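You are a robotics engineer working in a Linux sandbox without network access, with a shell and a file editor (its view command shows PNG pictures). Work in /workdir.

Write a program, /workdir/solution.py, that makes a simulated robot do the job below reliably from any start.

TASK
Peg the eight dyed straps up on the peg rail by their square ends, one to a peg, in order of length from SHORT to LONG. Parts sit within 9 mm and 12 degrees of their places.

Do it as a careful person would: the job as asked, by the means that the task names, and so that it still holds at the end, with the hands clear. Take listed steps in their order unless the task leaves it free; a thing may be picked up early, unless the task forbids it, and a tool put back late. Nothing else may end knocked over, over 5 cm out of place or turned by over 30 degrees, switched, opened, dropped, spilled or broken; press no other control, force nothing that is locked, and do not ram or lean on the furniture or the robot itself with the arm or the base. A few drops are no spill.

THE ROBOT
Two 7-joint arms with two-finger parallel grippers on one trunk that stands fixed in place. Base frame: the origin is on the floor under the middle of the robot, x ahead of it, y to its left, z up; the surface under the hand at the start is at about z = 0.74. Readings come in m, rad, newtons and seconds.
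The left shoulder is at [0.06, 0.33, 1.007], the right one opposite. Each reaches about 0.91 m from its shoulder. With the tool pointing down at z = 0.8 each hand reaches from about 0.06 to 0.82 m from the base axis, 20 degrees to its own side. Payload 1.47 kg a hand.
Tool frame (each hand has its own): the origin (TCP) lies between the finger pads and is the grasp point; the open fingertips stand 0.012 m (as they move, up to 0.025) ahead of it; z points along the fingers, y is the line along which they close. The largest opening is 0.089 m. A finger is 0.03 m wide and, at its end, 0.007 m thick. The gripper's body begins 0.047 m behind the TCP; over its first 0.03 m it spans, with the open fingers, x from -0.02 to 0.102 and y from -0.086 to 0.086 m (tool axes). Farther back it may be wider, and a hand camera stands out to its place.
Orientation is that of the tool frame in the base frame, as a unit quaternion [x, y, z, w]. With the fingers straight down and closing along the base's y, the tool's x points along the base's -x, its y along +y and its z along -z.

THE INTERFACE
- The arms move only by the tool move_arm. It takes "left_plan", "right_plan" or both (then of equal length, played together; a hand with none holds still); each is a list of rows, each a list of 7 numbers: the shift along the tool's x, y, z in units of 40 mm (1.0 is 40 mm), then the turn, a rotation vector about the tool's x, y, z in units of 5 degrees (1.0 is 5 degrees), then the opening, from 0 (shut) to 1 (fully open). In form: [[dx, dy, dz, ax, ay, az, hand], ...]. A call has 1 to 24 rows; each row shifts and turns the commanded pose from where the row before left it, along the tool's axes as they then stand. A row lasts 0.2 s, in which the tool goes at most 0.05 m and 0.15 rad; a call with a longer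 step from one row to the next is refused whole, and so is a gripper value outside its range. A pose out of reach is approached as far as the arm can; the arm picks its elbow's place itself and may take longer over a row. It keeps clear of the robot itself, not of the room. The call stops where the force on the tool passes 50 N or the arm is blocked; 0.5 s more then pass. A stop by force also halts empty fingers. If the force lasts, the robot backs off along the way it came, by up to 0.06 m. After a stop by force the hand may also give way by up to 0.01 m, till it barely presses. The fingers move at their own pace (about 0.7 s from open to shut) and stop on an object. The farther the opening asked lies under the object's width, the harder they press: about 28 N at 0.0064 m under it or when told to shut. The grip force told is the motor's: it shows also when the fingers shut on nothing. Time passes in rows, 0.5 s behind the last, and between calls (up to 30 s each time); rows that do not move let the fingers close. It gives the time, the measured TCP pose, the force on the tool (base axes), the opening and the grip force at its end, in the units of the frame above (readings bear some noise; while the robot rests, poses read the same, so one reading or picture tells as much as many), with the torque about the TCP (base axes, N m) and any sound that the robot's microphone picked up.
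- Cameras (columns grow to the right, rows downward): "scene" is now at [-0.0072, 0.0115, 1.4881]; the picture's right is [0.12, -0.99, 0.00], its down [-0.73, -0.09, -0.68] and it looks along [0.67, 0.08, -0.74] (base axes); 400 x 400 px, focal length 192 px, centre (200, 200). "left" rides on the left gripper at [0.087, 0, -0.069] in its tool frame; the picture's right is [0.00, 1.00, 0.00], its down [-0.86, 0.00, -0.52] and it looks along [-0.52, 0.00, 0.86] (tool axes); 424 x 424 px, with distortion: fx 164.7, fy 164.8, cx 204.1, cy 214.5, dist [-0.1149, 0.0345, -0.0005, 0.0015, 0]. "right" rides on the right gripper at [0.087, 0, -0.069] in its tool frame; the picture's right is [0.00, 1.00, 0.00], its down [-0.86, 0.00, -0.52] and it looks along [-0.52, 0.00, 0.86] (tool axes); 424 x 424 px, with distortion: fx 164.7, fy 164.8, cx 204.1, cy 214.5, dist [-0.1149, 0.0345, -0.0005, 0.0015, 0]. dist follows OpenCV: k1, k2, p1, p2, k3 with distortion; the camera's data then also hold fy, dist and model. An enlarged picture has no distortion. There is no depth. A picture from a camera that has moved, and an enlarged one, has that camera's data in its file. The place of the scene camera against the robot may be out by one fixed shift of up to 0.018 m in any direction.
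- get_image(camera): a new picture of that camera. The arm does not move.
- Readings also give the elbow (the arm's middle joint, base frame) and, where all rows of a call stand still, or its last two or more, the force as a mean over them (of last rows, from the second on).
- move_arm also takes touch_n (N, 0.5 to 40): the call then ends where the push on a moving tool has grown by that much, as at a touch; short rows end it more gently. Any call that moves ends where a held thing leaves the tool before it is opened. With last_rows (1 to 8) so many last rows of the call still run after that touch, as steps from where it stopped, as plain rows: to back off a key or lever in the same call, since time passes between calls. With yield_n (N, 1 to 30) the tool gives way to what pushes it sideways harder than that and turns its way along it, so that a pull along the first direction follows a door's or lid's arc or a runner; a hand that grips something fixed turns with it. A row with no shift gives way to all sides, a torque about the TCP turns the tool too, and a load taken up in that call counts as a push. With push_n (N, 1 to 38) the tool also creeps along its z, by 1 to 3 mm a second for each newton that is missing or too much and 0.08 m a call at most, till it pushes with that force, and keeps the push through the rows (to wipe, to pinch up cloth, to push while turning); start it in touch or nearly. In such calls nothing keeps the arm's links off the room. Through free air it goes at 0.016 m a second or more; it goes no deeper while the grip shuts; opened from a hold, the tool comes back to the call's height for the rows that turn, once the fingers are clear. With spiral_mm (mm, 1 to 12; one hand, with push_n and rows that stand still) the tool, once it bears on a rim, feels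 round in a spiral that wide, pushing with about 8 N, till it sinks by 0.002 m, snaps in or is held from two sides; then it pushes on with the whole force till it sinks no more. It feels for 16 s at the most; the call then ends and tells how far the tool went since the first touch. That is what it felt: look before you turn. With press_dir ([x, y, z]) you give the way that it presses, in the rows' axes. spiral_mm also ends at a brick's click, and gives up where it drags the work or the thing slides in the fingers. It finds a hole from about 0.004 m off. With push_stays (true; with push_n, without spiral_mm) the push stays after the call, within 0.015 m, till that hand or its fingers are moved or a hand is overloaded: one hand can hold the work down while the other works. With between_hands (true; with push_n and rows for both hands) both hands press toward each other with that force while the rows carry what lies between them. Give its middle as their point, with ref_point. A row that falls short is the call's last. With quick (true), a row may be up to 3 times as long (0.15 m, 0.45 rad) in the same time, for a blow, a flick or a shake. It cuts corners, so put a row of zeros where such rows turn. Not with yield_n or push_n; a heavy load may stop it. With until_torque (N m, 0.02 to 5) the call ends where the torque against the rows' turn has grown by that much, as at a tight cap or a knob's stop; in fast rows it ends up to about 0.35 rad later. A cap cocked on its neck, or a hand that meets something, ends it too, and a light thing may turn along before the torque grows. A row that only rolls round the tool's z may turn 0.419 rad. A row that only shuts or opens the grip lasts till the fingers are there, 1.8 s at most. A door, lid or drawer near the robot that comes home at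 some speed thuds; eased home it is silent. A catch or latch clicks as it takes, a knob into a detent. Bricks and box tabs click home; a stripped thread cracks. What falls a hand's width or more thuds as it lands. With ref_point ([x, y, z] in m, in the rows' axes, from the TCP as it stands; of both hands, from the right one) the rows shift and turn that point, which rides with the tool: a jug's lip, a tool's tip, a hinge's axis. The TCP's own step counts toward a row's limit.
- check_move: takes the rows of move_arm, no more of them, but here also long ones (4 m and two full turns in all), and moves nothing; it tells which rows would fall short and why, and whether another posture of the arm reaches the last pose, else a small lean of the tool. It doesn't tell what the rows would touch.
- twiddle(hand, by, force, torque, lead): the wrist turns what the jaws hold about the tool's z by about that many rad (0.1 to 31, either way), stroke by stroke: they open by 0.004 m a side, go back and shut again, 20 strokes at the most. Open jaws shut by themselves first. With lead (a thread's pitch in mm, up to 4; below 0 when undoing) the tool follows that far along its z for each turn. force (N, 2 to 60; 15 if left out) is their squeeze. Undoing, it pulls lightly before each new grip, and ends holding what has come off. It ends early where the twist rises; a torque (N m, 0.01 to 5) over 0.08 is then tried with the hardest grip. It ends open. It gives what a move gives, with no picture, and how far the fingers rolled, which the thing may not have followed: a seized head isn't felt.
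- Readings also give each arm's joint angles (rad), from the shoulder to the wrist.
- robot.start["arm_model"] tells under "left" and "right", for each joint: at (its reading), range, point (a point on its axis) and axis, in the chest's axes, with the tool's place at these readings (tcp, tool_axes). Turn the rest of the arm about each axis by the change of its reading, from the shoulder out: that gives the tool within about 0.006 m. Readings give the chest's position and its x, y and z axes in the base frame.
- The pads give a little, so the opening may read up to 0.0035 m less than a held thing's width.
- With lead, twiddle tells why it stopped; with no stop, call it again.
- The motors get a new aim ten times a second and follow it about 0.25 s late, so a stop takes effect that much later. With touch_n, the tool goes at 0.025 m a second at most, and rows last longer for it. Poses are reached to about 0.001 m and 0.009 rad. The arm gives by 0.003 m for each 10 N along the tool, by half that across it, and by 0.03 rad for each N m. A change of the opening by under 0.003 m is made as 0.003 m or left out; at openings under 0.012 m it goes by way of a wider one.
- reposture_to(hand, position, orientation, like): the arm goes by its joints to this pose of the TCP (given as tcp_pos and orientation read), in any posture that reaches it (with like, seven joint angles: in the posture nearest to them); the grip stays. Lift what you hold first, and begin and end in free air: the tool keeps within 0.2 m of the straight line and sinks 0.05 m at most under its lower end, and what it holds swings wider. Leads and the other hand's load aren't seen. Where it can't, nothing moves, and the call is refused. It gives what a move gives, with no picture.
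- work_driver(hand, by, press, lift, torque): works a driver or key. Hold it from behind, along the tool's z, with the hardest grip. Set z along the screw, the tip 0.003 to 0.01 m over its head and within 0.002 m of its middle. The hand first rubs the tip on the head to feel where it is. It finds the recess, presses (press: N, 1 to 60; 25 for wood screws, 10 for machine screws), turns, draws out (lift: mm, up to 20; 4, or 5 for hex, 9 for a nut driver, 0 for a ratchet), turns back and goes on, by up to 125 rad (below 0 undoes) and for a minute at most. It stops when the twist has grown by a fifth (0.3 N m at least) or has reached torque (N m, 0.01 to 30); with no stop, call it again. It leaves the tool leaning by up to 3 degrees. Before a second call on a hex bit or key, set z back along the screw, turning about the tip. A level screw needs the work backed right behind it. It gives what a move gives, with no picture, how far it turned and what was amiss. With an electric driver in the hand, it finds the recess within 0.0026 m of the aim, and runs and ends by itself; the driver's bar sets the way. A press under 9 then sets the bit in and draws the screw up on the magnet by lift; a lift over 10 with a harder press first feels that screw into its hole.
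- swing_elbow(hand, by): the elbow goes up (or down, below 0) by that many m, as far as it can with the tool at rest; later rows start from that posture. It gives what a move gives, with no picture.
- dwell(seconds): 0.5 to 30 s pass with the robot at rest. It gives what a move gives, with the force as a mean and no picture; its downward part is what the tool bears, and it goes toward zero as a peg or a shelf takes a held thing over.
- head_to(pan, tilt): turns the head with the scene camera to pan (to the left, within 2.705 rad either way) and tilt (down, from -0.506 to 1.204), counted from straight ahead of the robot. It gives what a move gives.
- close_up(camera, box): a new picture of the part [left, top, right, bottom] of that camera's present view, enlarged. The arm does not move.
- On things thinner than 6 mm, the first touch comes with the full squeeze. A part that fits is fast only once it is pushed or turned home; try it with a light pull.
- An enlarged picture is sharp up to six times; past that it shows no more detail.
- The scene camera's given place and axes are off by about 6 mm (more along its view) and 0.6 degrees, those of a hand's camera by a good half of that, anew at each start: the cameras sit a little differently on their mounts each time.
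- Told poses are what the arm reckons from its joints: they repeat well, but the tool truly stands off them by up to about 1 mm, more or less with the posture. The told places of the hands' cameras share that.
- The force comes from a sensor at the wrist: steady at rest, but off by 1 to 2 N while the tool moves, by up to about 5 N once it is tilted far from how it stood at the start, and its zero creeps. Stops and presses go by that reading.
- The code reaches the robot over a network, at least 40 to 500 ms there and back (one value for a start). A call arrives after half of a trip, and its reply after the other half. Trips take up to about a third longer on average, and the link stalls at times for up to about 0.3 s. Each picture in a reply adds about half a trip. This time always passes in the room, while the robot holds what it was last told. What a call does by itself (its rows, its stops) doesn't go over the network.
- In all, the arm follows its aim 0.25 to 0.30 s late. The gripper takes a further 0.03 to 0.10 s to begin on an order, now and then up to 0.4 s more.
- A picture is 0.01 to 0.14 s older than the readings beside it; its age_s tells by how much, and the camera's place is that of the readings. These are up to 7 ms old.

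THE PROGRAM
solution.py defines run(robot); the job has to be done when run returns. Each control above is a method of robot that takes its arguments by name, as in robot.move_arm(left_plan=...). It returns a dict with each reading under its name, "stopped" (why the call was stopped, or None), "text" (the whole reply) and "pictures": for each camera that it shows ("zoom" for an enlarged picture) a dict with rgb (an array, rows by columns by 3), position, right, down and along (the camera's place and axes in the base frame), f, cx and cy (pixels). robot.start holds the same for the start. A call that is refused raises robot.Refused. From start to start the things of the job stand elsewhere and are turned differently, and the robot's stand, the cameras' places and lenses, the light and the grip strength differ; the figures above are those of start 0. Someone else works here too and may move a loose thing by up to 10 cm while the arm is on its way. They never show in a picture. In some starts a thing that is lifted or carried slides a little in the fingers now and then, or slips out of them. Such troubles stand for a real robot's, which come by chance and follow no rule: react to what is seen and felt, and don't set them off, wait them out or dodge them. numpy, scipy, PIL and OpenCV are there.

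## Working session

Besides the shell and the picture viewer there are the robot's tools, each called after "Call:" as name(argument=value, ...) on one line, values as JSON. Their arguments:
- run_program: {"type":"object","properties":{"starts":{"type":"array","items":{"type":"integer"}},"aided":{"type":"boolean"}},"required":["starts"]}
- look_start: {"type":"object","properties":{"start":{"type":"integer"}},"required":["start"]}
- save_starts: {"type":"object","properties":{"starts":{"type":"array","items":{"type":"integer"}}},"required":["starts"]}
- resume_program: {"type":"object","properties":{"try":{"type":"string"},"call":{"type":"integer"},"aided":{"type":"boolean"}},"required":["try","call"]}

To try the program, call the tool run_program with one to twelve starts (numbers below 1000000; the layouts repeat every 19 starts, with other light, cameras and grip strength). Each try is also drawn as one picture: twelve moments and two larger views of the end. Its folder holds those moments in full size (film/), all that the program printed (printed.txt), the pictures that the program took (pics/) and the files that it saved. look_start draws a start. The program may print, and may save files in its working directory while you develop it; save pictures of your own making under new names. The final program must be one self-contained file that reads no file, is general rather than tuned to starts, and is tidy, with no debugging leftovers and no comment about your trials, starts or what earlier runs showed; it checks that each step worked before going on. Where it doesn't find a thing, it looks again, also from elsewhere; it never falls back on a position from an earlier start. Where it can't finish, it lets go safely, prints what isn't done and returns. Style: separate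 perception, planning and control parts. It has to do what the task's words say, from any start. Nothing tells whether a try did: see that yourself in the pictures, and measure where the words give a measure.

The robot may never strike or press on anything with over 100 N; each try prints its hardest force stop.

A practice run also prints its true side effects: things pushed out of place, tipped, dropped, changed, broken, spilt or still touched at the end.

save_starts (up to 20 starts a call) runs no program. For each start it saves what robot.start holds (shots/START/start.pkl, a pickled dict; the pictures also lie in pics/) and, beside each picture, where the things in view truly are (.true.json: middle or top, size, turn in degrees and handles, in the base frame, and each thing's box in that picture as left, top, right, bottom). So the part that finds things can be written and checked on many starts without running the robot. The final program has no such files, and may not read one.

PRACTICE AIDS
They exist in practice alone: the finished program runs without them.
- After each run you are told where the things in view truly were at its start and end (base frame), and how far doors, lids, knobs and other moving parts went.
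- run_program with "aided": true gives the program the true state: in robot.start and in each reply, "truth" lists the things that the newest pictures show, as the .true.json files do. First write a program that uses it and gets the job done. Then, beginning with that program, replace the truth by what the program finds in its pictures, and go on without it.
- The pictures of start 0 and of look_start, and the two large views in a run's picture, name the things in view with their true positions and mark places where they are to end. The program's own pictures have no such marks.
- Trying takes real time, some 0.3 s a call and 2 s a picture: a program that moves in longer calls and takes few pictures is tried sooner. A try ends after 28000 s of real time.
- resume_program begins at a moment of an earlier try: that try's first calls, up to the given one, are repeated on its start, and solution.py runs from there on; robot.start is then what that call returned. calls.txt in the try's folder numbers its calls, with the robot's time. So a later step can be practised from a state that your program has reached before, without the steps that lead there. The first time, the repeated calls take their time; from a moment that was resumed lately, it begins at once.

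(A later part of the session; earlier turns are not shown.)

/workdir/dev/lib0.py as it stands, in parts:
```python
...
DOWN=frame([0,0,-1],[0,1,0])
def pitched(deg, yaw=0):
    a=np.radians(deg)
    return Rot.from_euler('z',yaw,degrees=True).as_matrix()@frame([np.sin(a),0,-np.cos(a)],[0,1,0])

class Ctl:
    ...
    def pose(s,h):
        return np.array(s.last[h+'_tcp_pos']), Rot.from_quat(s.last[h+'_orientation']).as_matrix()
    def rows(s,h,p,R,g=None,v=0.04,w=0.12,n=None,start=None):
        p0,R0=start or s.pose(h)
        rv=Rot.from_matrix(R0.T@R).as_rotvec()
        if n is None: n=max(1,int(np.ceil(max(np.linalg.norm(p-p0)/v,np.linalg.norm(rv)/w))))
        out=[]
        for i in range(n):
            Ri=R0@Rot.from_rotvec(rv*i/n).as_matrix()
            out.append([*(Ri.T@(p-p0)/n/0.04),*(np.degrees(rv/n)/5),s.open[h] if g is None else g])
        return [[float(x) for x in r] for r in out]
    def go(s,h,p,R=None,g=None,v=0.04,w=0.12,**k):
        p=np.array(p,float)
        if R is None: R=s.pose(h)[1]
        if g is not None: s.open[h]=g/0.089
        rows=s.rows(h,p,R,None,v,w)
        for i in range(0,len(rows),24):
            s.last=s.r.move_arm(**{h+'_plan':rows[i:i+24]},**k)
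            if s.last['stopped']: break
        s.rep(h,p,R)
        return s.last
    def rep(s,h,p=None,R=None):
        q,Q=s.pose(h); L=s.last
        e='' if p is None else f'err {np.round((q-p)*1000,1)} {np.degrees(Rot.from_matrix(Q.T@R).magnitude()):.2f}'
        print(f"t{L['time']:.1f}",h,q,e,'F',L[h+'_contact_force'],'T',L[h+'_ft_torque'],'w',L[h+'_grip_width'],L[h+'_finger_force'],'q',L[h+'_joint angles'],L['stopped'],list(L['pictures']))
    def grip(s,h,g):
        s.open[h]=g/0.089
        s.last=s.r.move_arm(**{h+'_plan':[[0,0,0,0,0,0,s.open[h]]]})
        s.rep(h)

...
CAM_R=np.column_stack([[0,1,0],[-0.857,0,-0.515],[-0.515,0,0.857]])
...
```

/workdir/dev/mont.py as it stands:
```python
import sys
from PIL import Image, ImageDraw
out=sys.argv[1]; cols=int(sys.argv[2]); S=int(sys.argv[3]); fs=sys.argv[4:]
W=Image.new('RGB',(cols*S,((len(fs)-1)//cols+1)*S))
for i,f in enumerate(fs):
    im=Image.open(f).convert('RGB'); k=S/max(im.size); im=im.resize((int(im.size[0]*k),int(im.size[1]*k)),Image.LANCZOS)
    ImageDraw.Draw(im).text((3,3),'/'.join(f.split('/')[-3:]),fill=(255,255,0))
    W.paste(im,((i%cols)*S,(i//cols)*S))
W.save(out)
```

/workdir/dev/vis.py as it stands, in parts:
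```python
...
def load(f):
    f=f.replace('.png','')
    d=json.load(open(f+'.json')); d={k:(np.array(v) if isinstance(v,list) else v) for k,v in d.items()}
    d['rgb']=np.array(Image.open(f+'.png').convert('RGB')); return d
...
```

```bash
cd /workdir && python3 dev/mont.py pics/m.png 4 480 $(ls runs/006_start18/pics/*.png | tail -n +4); cut -c1-140 runs/006_start18/printed.txt | head -18
```

```text
t2.4 right [ 0.2997 -0.4997  1.0999] err [-0.3  0.3 -0.1] 0.23 F [-0.4, 0.2, 0.0] T [-0.03, -0.05, 0.0] w 0.0889 0.0 q [0.92, -1.175, -0.703
t4.8 left [0.3832 0.0832 0.8395] err [0.2 0.7 0.5] 0.49 F [0.0, 0.0, 0.3] T [0.0, -0.01, 0.0] w 0.0359 0.0 q [0.979, -0.002, -0.325, 2.45, -
t6.2 left [0.3819 0.0824 0.7938] err [-1.1 -0.1 -0.2] 0.46 F [-0.2, 0.0, 0.0] T [-0.01, -0.03, 0.0] w 0.0359 0.0 q [0.963, 0.12, -0.304, 2.4
t8.4 left [0.3836 0.0825 0.7732] err [ 0.6 -0.   0.2] 0.33 F [0.1, 0.2, 0.2] T [-0.03, 0.01, 0.01] w 0.0359 0.0 q [0.951, 0.182, -0.286, 2.4
t9.9 left [0.3836 0.0822 0.7729]  F [-0.1, -0.1, 0.1] T [0.0, -0.01, 0.01] w 0.0187 28.1 q [0.953, 0.183, -0.288, 2.48, 0.106, 0.485, -2.662
t12.0 left [0.3833 0.0827 0.8396] err [0.3 0.2 0.6] 0.31 F [0.0, -0.1, -0.1] T [0.01, -0.01, 0.0] w 0.0187 27.6 q [0.951, -0.002, -0.298, 2.
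t15.6 left [0.4996 0.1    0.9193] err [-0.4  0.  -0.7] 0.33 F [1.1, 0.2, -0.3] T [0.03, 0.04, 0.13] w 0.0187 27.6 q [0.915, 0.152, -0.082, 2
t17.8 left [0.5665 0.1001 0.9189] err [-0.1  0.1 -0.6] 0.18 F [0.9, -0.1, -0.2] T [0.03, 0.04, 0.16] w 0.0187 27.7 q [0.824, 0.265, -0.145, 
t18.8 left [0.5665 0.1008 0.9254] err [-0.1  0.8 -0.1] 0.00 F [1.0, 0.1, -0.3] T [0.03, 0.03, 0.14] w 0.0187 28.3 q [0.822, 0.244, -0.145, 2
t21.0 left [0.5672 0.0996 0.928 ] err [ 0.6 -0.4  0.5] 0.00 F [0.8, 0.1, -0.4] T [0.02, 0.02, 0.13] w 0.0187 28.1 q [0.822, 0.239, -0.145, 2
t22.0 left [0.5668 0.0995 0.9288] err [ 0.2 -0.5 -0.7] 0.16 F [1.0, 0.0, -0.2] T [0.02, 0.04, 0.14] w 0.0187 27.1 q [0.822, 0.236, -0.145, 2
t23.0 left [0.5656 0.1002 0.9318] err [-1.   0.2  0.3] 0.44 F [1.0, 0.0, -0.2] T [0.04, 0.04, 0.14] w 0.0187 27.2 q [0.824, 0.225, -0.143, 2
t24.1 left [0.5667 0.1005 0.9334] err [ 0.1  0.5 -0.1] 0.32 F [1.0, 0.1, -0.3] T [0.03, 0.02, 0.13] w 0.0187 28.2 q [0.822, 0.225, -0.147, 2
t25.1 left [0.5668 0.0994 0.936 ] err [ 0.2 -0.6  0.5] 0.08 F [1.0, 0.0, -0.2] T [0.02, 0.04, 0.14] w 0.0187 27.3 q [0.82, 0.213, -0.147, 2.
t26.1 left [0.5668 0.1006 0.9367] err [ 0.2  0.6 -0.8] 0.18 F [0.8, 0.1, -0.2] T [0.02, 0.05, 0.13] w 0.0187 28.4 q [0.819, 0.209, -0.147, 2
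t27.2 left [0.5662 0.0997 0.9393] err [-0.4 -0.3 -0.2] 0.18 F [0.4, 0.2, -1.5] T [0.01, 0.01, 0.16] w 0.0187 27.9 q [0.82, 0.202, -0.147, 2.
t28.2 left [0.566  0.0998 0.9393] err [-0.6 -0.2 -2.2] 0.40 F [-0.6, -0.4, -8.2] T [0.03, 0.02, 0.21] w 0.0187 27.8 q [0.82, 0.199, -0.147, 
t29.3 left [0.5657 0.1    0.9398] err [-0.9  0.  -3.7] 0.55 F [0.5, -2.6, -18.2] T [0.13, 0.25, 0.23] w 0.0187 27.7 q [0.819, 0.195, -0.145,
```

View /workdir/pics/m.png

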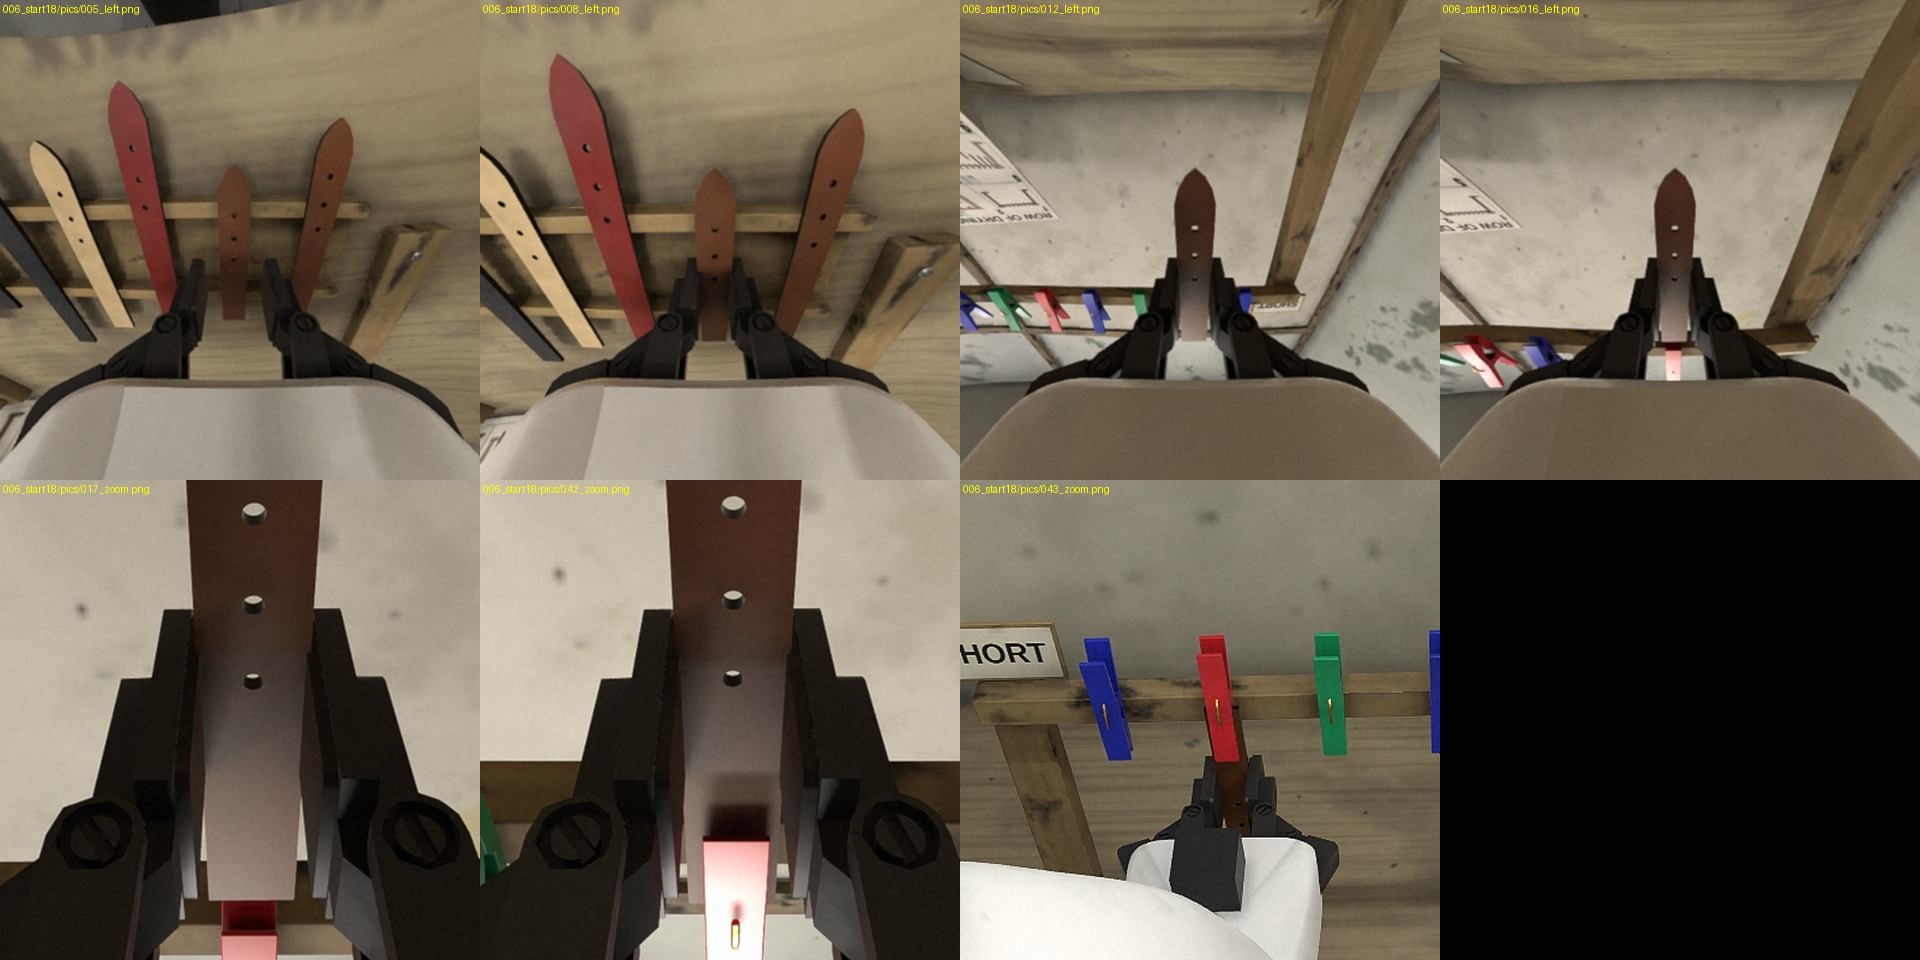

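```bash
cd /workdir/dev && cat > t2.py <<'E'
from lib0 import *
from PIL import Image
np.set_printoptions(precision=2,suppress=True,linewidth=200)
W=Image.new('RGB',(424*4,200*8))
for s in range(16):
    d=pickle.load(open(f'../shots/{s}/start.pkl','rb'))
    o=[]
    for j,h in enumerate(('left','right')):
        p=np.array(d[h+'_tcp_pos']); R=Rot.from_quat(d[h+'_orientation']).as_matrix(); c=d['pictures'][h]
        C=np.column_stack([c['right'],c['down'],c['along']])
        o+=[R.T@(c['position']-p)*1000, np.degrees(Rot.from_matrix(CAM_R.T@R.T@C).as_rotvec())]
        k=2*s+j; W.paste(Image.fromarray(c['rgb'][200:400]),(424*(k%4),200*(k//4)))
    print(s,*o)
W.save('../pics/m.png')
E
python3 t2.py
```

```text
0 [ 87.44   0.87 -70.72] [-0.2  -0.01 -0.05] [ 85.74  -1.27 -69.73] [-0.13  0.03  0.04]
1 [ 87.5    1.02 -70.7 ] [-0.17 -0.01 -0.16] [ 85.8   -1.36 -69.4 ] [-0.21 -0.02 -0.16]
2 [ 87.4   0.8 -70.6] [-0.1   0.07  0.  ] [ 85.4   -1.43 -69.8 ] [-0.11  0.1  -0.05]
3 [ 87.24   0.73 -71.03] [-0.05 -0.02 -0.07] [ 85.83  -1.34 -69.63] [-0.08 -0.01 -0.11]
4 [ 87.74   1.04 -70.62] [-0.14 -0.16  0.1 ] [ 85.7  -1.2 -69.9] [-0.12 -0.08  0.07]
5 [ 87.44   0.9  -70.83] [-0.05 -0.07  0.07] [ 86.24  -1.3  -69.73] [-0.08 -0.11  0.07]
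6 [ 87.3   0.7 -70.7] [-0.16  0.12 -0.01] [ 85.69  -1.56 -69.42] [-0.25  0.08  0.03]
7 [ 87.6   0.7 -70.9] [-0.18  0.02  0.06] [ 86.    -1.44 -69.9 ] [-0.19  0.08  0.01]
8 [ 87.3   0.9 -71. ] [-0.18  0.03  0.01] [ 85.8   -1.13 -69.6 ] [-0.16  0.    0.04]
9 [ 87.1    0.73 -70.7 ] [-0.11 -0.01  0.04] [ 85.7  -1.1 -69.6] [-0.14 -0.07  0.05]
10 [ 87.3   0.9 -70.7] [-0.07 -0.01  0.04] [ 85.7  -1.5 -69.7] [-0.12 -0.03  0.02]
11 [ 87.6   0.5 -71.1] [-0.17  0.1   0.08] [ 85.6  -1.2 -69.8] [-0.14  0.1   0.07]
12 [ 87.5   0.9 -71.1] [-0.13 -0.12 -0.03] [ 86.    -1.64 -69.6 ] [-0.18 -0.06 -0.01]
13 [ 87.3    0.43 -70.8 ] [-0.16  0.   -0.02] [ 85.86  -1.44 -69.87] [-0.2   0.   -0.03]
14 [ 88.3   1.  -70.7] [-0.16  0.03  0.01] [ 85.66  -1.61 -69.47] [-0.13  0.11 -0.02]
15 [ 87.5    0.52 -70.7 ] [-0.14 -0.01  0.04] [ 85.9   -1.06 -69.2 ] [-0.15 -0.05  0.04]
```

View /workdir/pics/m.png

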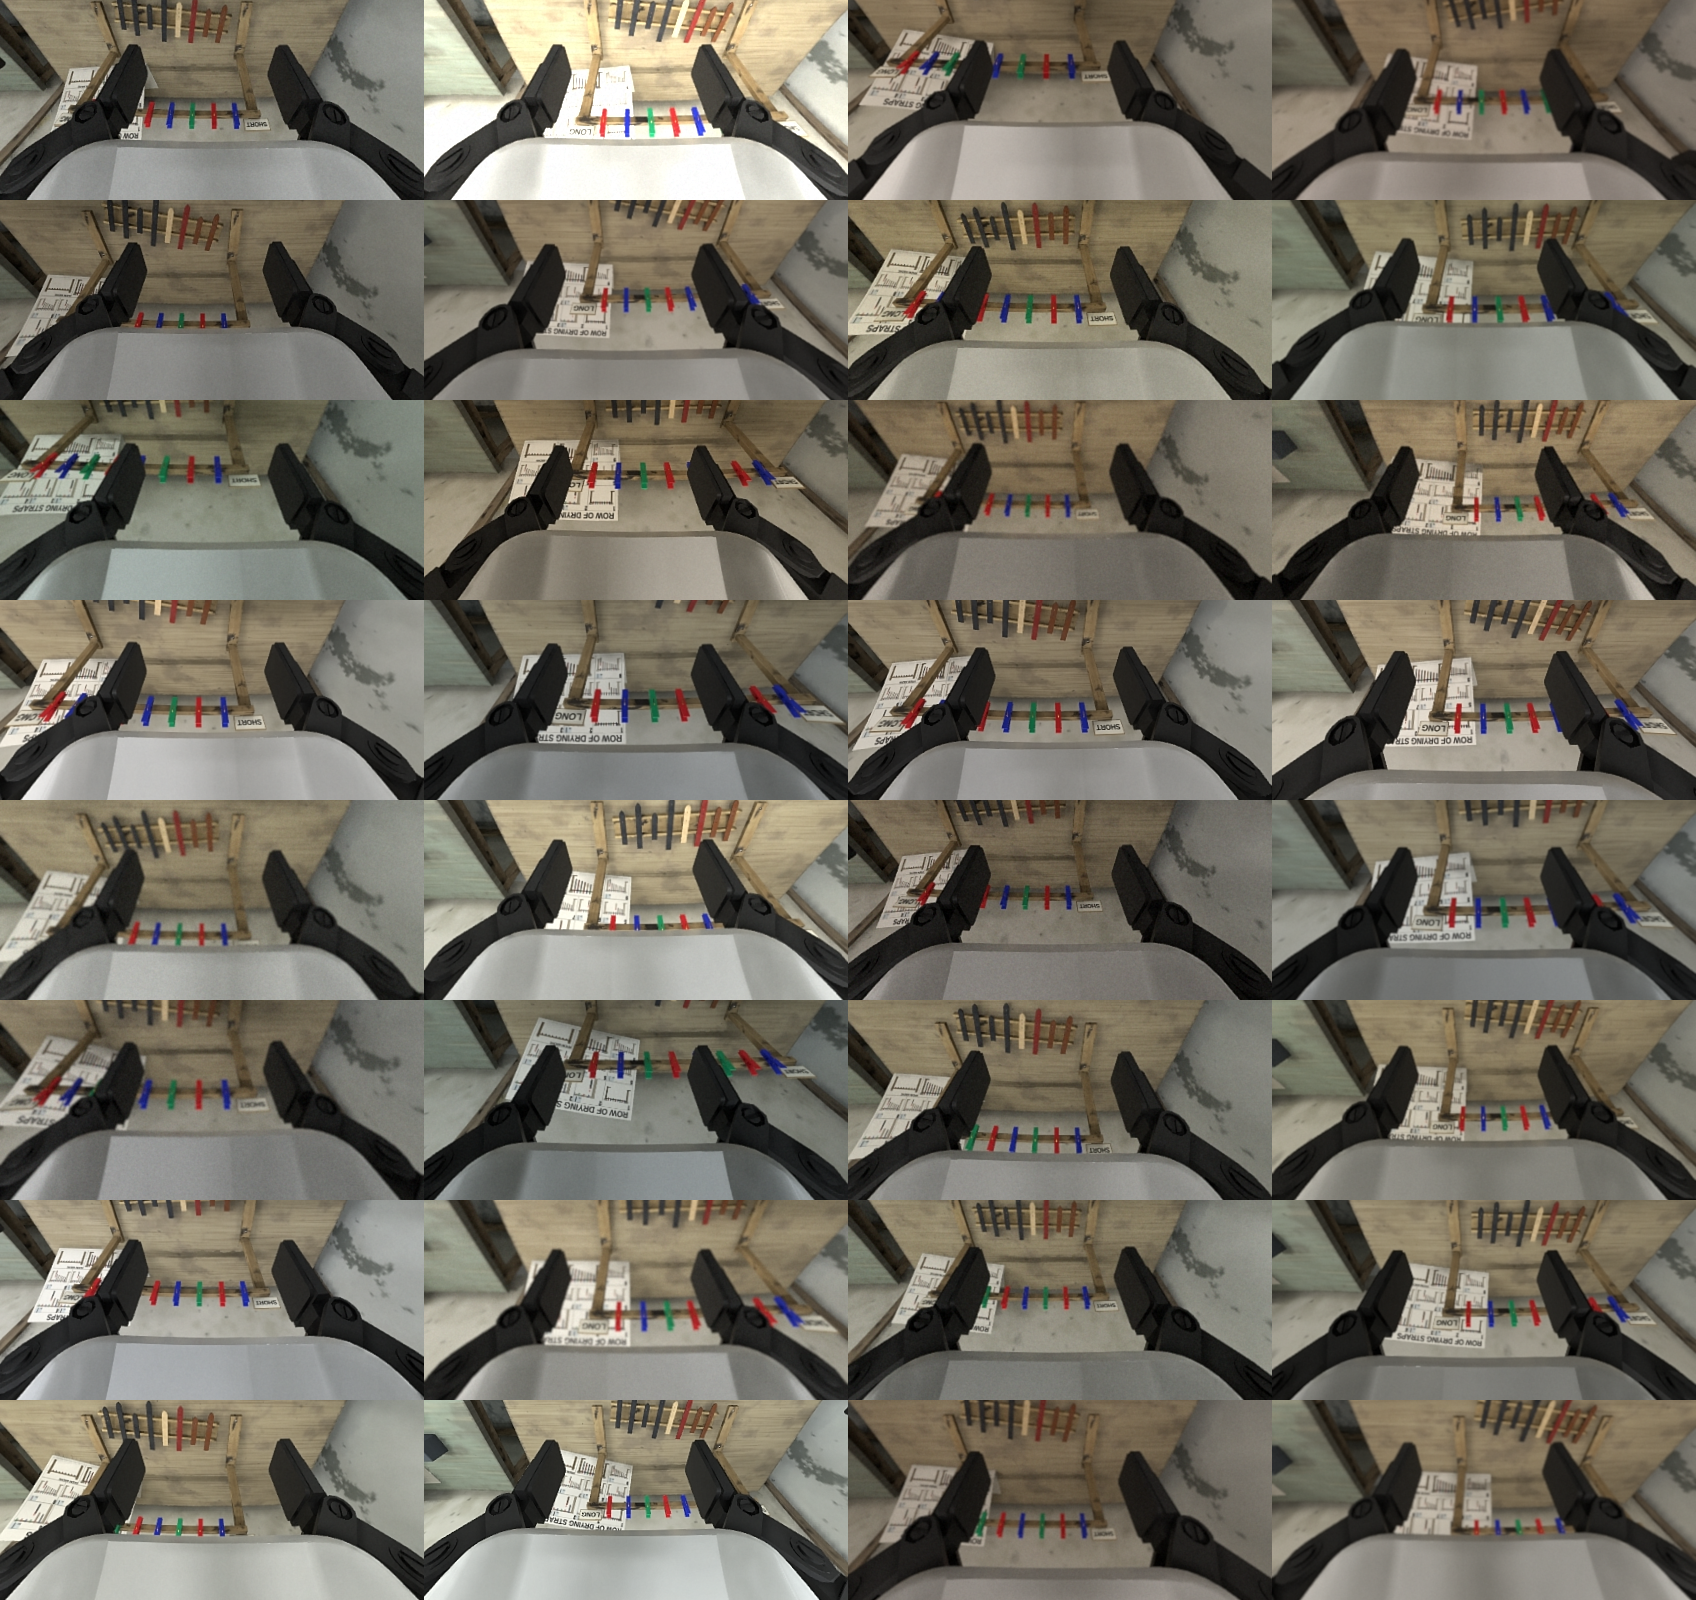

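```bash
cd /workdir && python3 - <<'E'
s=open('dev/base.py').read()
s=s.replace("p0,R0=start or s.pose(h)","p0,R0=start or s.cmd[h]")
s=s.replace("if R is None: R=s.pose(h)[1]","if R is None: R=s.cmd[h][1]")
s=s.replace("        s.rep(h,p,R)\n","        s.cmd[h]=s.pose(h) if s.last['stopped'] else (p,R)\n        s.rep(h,p,R)\n")
s=s.replace(",list(L['pictures'])","")
open('dev/base.py','w').write(s)
E
cat dev/base.py dev/kin.py > dev/lib0.py
cat > dev/e1.py <<'E'
def run(robot):
    c=Ctl(robot)
    c.go('right',[0.3,-0.5,1.1],DOWN)
    R=pitched(0,-5.3); u=-R[:,0]
    g=np.array([0.373, 0.031, 0.759])+u*0.01; L=0.2; free=L/2-0.01
    c.go('left',g+[0,0,0.08],R,g=0.036)
    c.go('left',g+[0,0,0.035],R,v=0.02)
    c.go('left',g+[0,0,-0.005],R,touch_n=4,v=0.003)
    print(c.last['text'])
    c.go('left',g+[0,0,0.012],R)
    c.grip('left',0)
    ahead=c.pose('left')[0][2]-0.7595
    c.go('left',g+[0,0,0.12],R,v=0.02)
    R=pitched(90)
    c.go('left',[0.5,0.1,0.92],R)
    z0=0.989-free
    c.go('left',[0.55-ahead,0.1,z0-0.005],R,v=0.02)
    for i in range(10):
        c.go('left',[0.55-ahead+0.0003*i,0.1+0.0003*i,z0-0.005+0.0003*i],R,v=0.02)
        robot.close_up(camera='left',box=[20,250,160,390])
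    def tr():
        r=robot.get_image(camera='left')
        print('   truth',[(t['centre'],t['tilt'],t['foot_top_z']) for t in r['truth'] if t['name'].startswith('red')],[t['now'] for t in r['truth'] if t['name'].startswith('second')])
    for dx in (-1.5,0,1.5,-3,3,-4.5,4.5,-6):
        print('=== dx',dx)
        x=0.58-ahead+dx/1000
        c.go('left',[x,0.1,z0-0.005],R,v=0.01)
        tr()
        c.go('left',[x,0.1,z0+0.02],R,v=0.001,touch_n=4)
        if c.last['stopped'] and c.pose('left')[0][2]>z0+0.002:
            for k in range(8):
                p,Q=c.cmd['left']
                c.go('left',p+[0,0,0.001],Q)
                if c.last['left_contact_force'][2]<-28: break
        tr()
        p,Q=c.cmd['left']
        c.go('left',[p[0],p[1],z0-0.006],Q,v=0.004)
        c.cmd['left']=c.pose('left')
E
cat dev/lib0.py dev/e1.py > solution.py
```

```text
(no output)
```

Call:
run_program(starts=[18], aided=true)

```text
start 18: the program ran to its end; ended at 157 s after 119 calls; force stops 0; side effects: pr strap7 is still touched; picture: runs/007_start18/film.png
truly, at the start (base frame, m): black dyed short strap middle [0.358, -0.125, 0.759], turned -95.0 degrees; brown dyed short strap middle [0.378, 0.083, 0.759], turned -95.0 degrees; black dyed short strap middle [0.348, -0.228, 0.759], turned -95.0 degrees; beige dyed short strap middle [0.368, -0.021, 0.759], turned -95.0 degrees; brown dyed short strap middle [0.382, 0.134, 0.759], turned -95.0 degrees; black dyed short strap middle [0.353, -0.176, 0.759], turned -95.0 degrees; red dyed short strap middle [0.373, 0.031, 0.759], turned -95.0 degrees; black dyed short strap middle [0.363, -0.073, 0.759], turned -95.0 degrees; second rail peg jaw middle [0.575, 0.1, 1.022], turned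 to -0.0 degrees (shut 0.0, open 27.0); first rail peg jaw middle [0.575, 0.16, 1.022], turned to -0.0 degrees (shut 0.0, open 27.0); third rail peg jaw middle [0.575, 0.04, 1.022], turned to -0.0 degrees (shut 0.0, open 27.0); fourth rail peg jaw middle [0.575, -0.02, 1.022], turned to -0.0 degrees (shut 0.0, open 27.0); seventh rail peg jaw middle [0.575, -0.2, 1.022], turned to -0.0 degrees (shut 0.0, open 27.0); eighth rail peg jaw middle [0.575, -0.26, 1.022], turned to -0.0 degrees (shut 0.0, open 27.0); sixth rail peg jaw middle [0.575, -0.14, 1.022], turned to -0.0 degrees (shut 0.0, open 27.0); fifth rail peg jaw middle [0.575, -0.08, 1.022], turned to -0.0 degrees (shut 0.0, open 27.0)
truly, at the end (base frame, m): black dyed short strap middle [0.358, -0.125, 0.759], turned -95.0 degrees; brown dyed short strap middle [0.378, 0.083, 0.759], turned -95.0 degrees; black dyed short strap middle [0.348, -0.228, 0.759], turned -95.0 degrees; beige dyed short strap middle [0.368, -0.021, 0.759], turned -95.0 degrees; brown dyed short strap middle [0.382, 0.134, 0.759], turned -95.0 degrees; black dyed short strap middle [0.353, -0.176, 0.759], turned -95.0 degrees; red dyed short strap middle [0.574, 0.1, 0.882], turned -90.0 degrees; black dyed short strap middle [0.363, -0.073, 0.759], turned -95.0 degrees; second rail peg jaw middle [0.575, 0.1, 1.022], turned to -0.0 degrees (shut 0.0, open 27.0); first rail peg jaw middle [0.575, 0.16, 1.022], turned to -0.0 degrees (shut 0.0, open 27.0); third rail peg jaw middle [0.575, 0.04, 1.022], turned to -0.0 degrees (shut 0.0, open 27.0); fourth rail peg jaw middle [0.575, -0.02, 1.022], turned to -0.0 degrees (shut 0.0, open 27.0); fifth rail peg jaw middle [0.575, -0.08, 1.022], turned to -0.0 degrees (shut 0.0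, open 27.0); sixth rail peg jaw middle [0.575, -0.14, 1.022], turned to -0.0 degrees (shut 0.0, open 27.0); strap rest middle [0.365, -0.047, 0.749], turned -95.0 degrees; seventh rail peg jaw middle [0.575, -0.2, 1.022], turned to -0.0 degrees (shut 0.0, open 27.0)
truly, parts that move: second rail peg jaw turns from 0 (shut) to 27 (open) degrees: -0 at the start, -0 to 3 on the way, -0 at the end; first rail peg jaw turns from 0 (shut) to 27 (open) degrees: -0 at the start, -0 to -0 on the way, -0 at the end; third rail peg jaw turns from 0 (shut) to 27 (open) degrees: -0 at the start, -0 to -0 on the way, -0 at the end; fourth rail peg jaw turns from 0 (shut) to 27 (open) degrees: -0 at the start, -0 to -0 on the way, -0 at the end; seventh rail peg jaw turns from 0 (shut) to 27 (open) degrees: -0 at the start, -0 to -0 on the way, -0 at the end; eighth rail peg jaw turns from 0 (shut) to 27 (open) degrees: -0 at the start, -0 to -0 on the way, -0 at the end; sixth rail peg jaw turns from 0 (shut) to 27 (open) degrees: -0 at the start, -0 to -0 on the way, -0 at the end; fifth rail peg jaw turns from 0 (shut) to 27 (open) degrees: -0 at the start, -0 to -0 on the way, -0 at the end
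23, -0.136, 2.443, -2.421, 1.257, -0.211] stopped in row 15 (left hand): the force on the tool changed by as much as was asked; the commanded pose now lies on the row's line, as far along as the tool got
t135.3 left [0.5723 0.1002 0.9057] err [ 0.   0.1 -1. ] 0.11 F [-1.5, 0.0, -2.7] T [0.01, -0.17, 0.15] w 0.0187 27.9 q [0.81, 0.323, -0.136, 2.443, -2.421, 1.257, -0.211] None
t136.4 left [0.5719 0.1001 0.9063] err [-0.4  0.  -1.4] 0.11 F [-1.8, 0.0, -3.0] T [0.01, -0.2, 0.17] w 0.0187 27.7 q [0.81, 0.319, -0.136, 2.445, -2.421, 1.258, -0.213] None
t137.4 left [0.5719 0.1001 0.9066] err [-0.4  0.  -2.1] 0.16 F [-3.0, 0.0, -4.1] T [-0.01, -0.29, 0.18] w 0.0187 27.8 q [0.81, 0.319, -0.136, 2.445, -2.421, 1.258, -0.213] None
t138.5 left [0.5716 0.1003 0.9068] err [-0.7  0.2 -2.9] 0.18 F [-2.8, 0.0, -5.3] T [0.02, -0.28, 0.21] w 0.0187 27.8 q [0.81, 0.318, -0.136, 2.447, -2.419, 1.255, -0.216] None
t139.5 left [0.5711 0.1007 0.9068] err [-1.2  0.6 -3.9] 0.30 F [-2.0, -0.5, -7.7] T [0.06, -0.16, 0.23] w 0.0187 27.5 q [0.81, 0.312, -0.136, 2.449, -2.417, 1.25, -0.222] None
t140.6 left [0.5711 0.1007 0.9068] err [-1.2  0.6 -4.9] 0.23 F [-2.2, -0.4, -7.3] T [0.05, -0.17, 0.23] w 0.0187 28.2 q [0.81, 0.314, -0.136, 2.449, -2.417, 1.25, -0.222] None
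t141.6 left [0.5709 0.1007 0.9069] err [-1.4  0.6 -5.8] 0.41 F [-1.8, 0.0, -10.2] T [0.01, -0.11, 0.27] w 0.0187 27.7 q [0.81, 0.311, -0.134, 2.449, -2.414, 1.246, -0.223] None
t142.7 left [0.5707 0.1008 0.907 ] err [-1.6  0.7 -6.7] 0.55 F [-2.2, -0.4, -16.6] T [0.0, -0.09, 0.23] w 0.0187 27.5 q [0.81, 0.307, -0.134, 2.449, -2.416, 1.241, -0.227] None
   truth [([0.582, 0.101, 0.896], 92, [0.796, 0.996])] [0.1]
t145.3 left [0.5736 0.1    0.8934] err [ 1.3 -0.1  0.4] 0.20 F [0.8, 0.1, -0.3] T [0.02, 0.04, 0.13] w 0.0187 27.5 q [0.806, 0.361, -0.131, 2.431, -2.423, 1.272, -0.19] None
=== dx -6
t146.5 left [0.5618 0.1004 0.8936] err [-0.7  0.4 -0.4] 0.11 F [1.0, -0.1, -0.3] T [0.04, 0.04, 0.16] w 0.0187 28.1 q [0.819, 0.34, -0.122, 2.466, -2.405, 1.288, -0.192] None
   truth [([0.573, 0.1, 0.882], 92, [0.782, 0.982])] [-0.0]
t153.9 left [0.5625 0.1    0.9193] err [0.  0.  0.3] 0.16 F [0.9, 0.0, -0.4] T [0.03, 0.02, 0.15] w 0.0187 28.1 q [0.813, 0.258, -0.126, 2.478, -2.403, 1.239, -0.243] None
   truth [([0.574, 0.1, 0.908], 92, [0.808, 1.008])] [-0.0]
t156.5 left [0.5621 0.1003 0.8938] err [-0.4  0.3  0.8] 0.00 F [0.7, -0.2, -0.1] T [0.03, 0.05, 0.17] w 0.0187 28.2 q [0.813, 0.34, -0.117, 2.464, -2.405, 1.29, -0.194] None
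```

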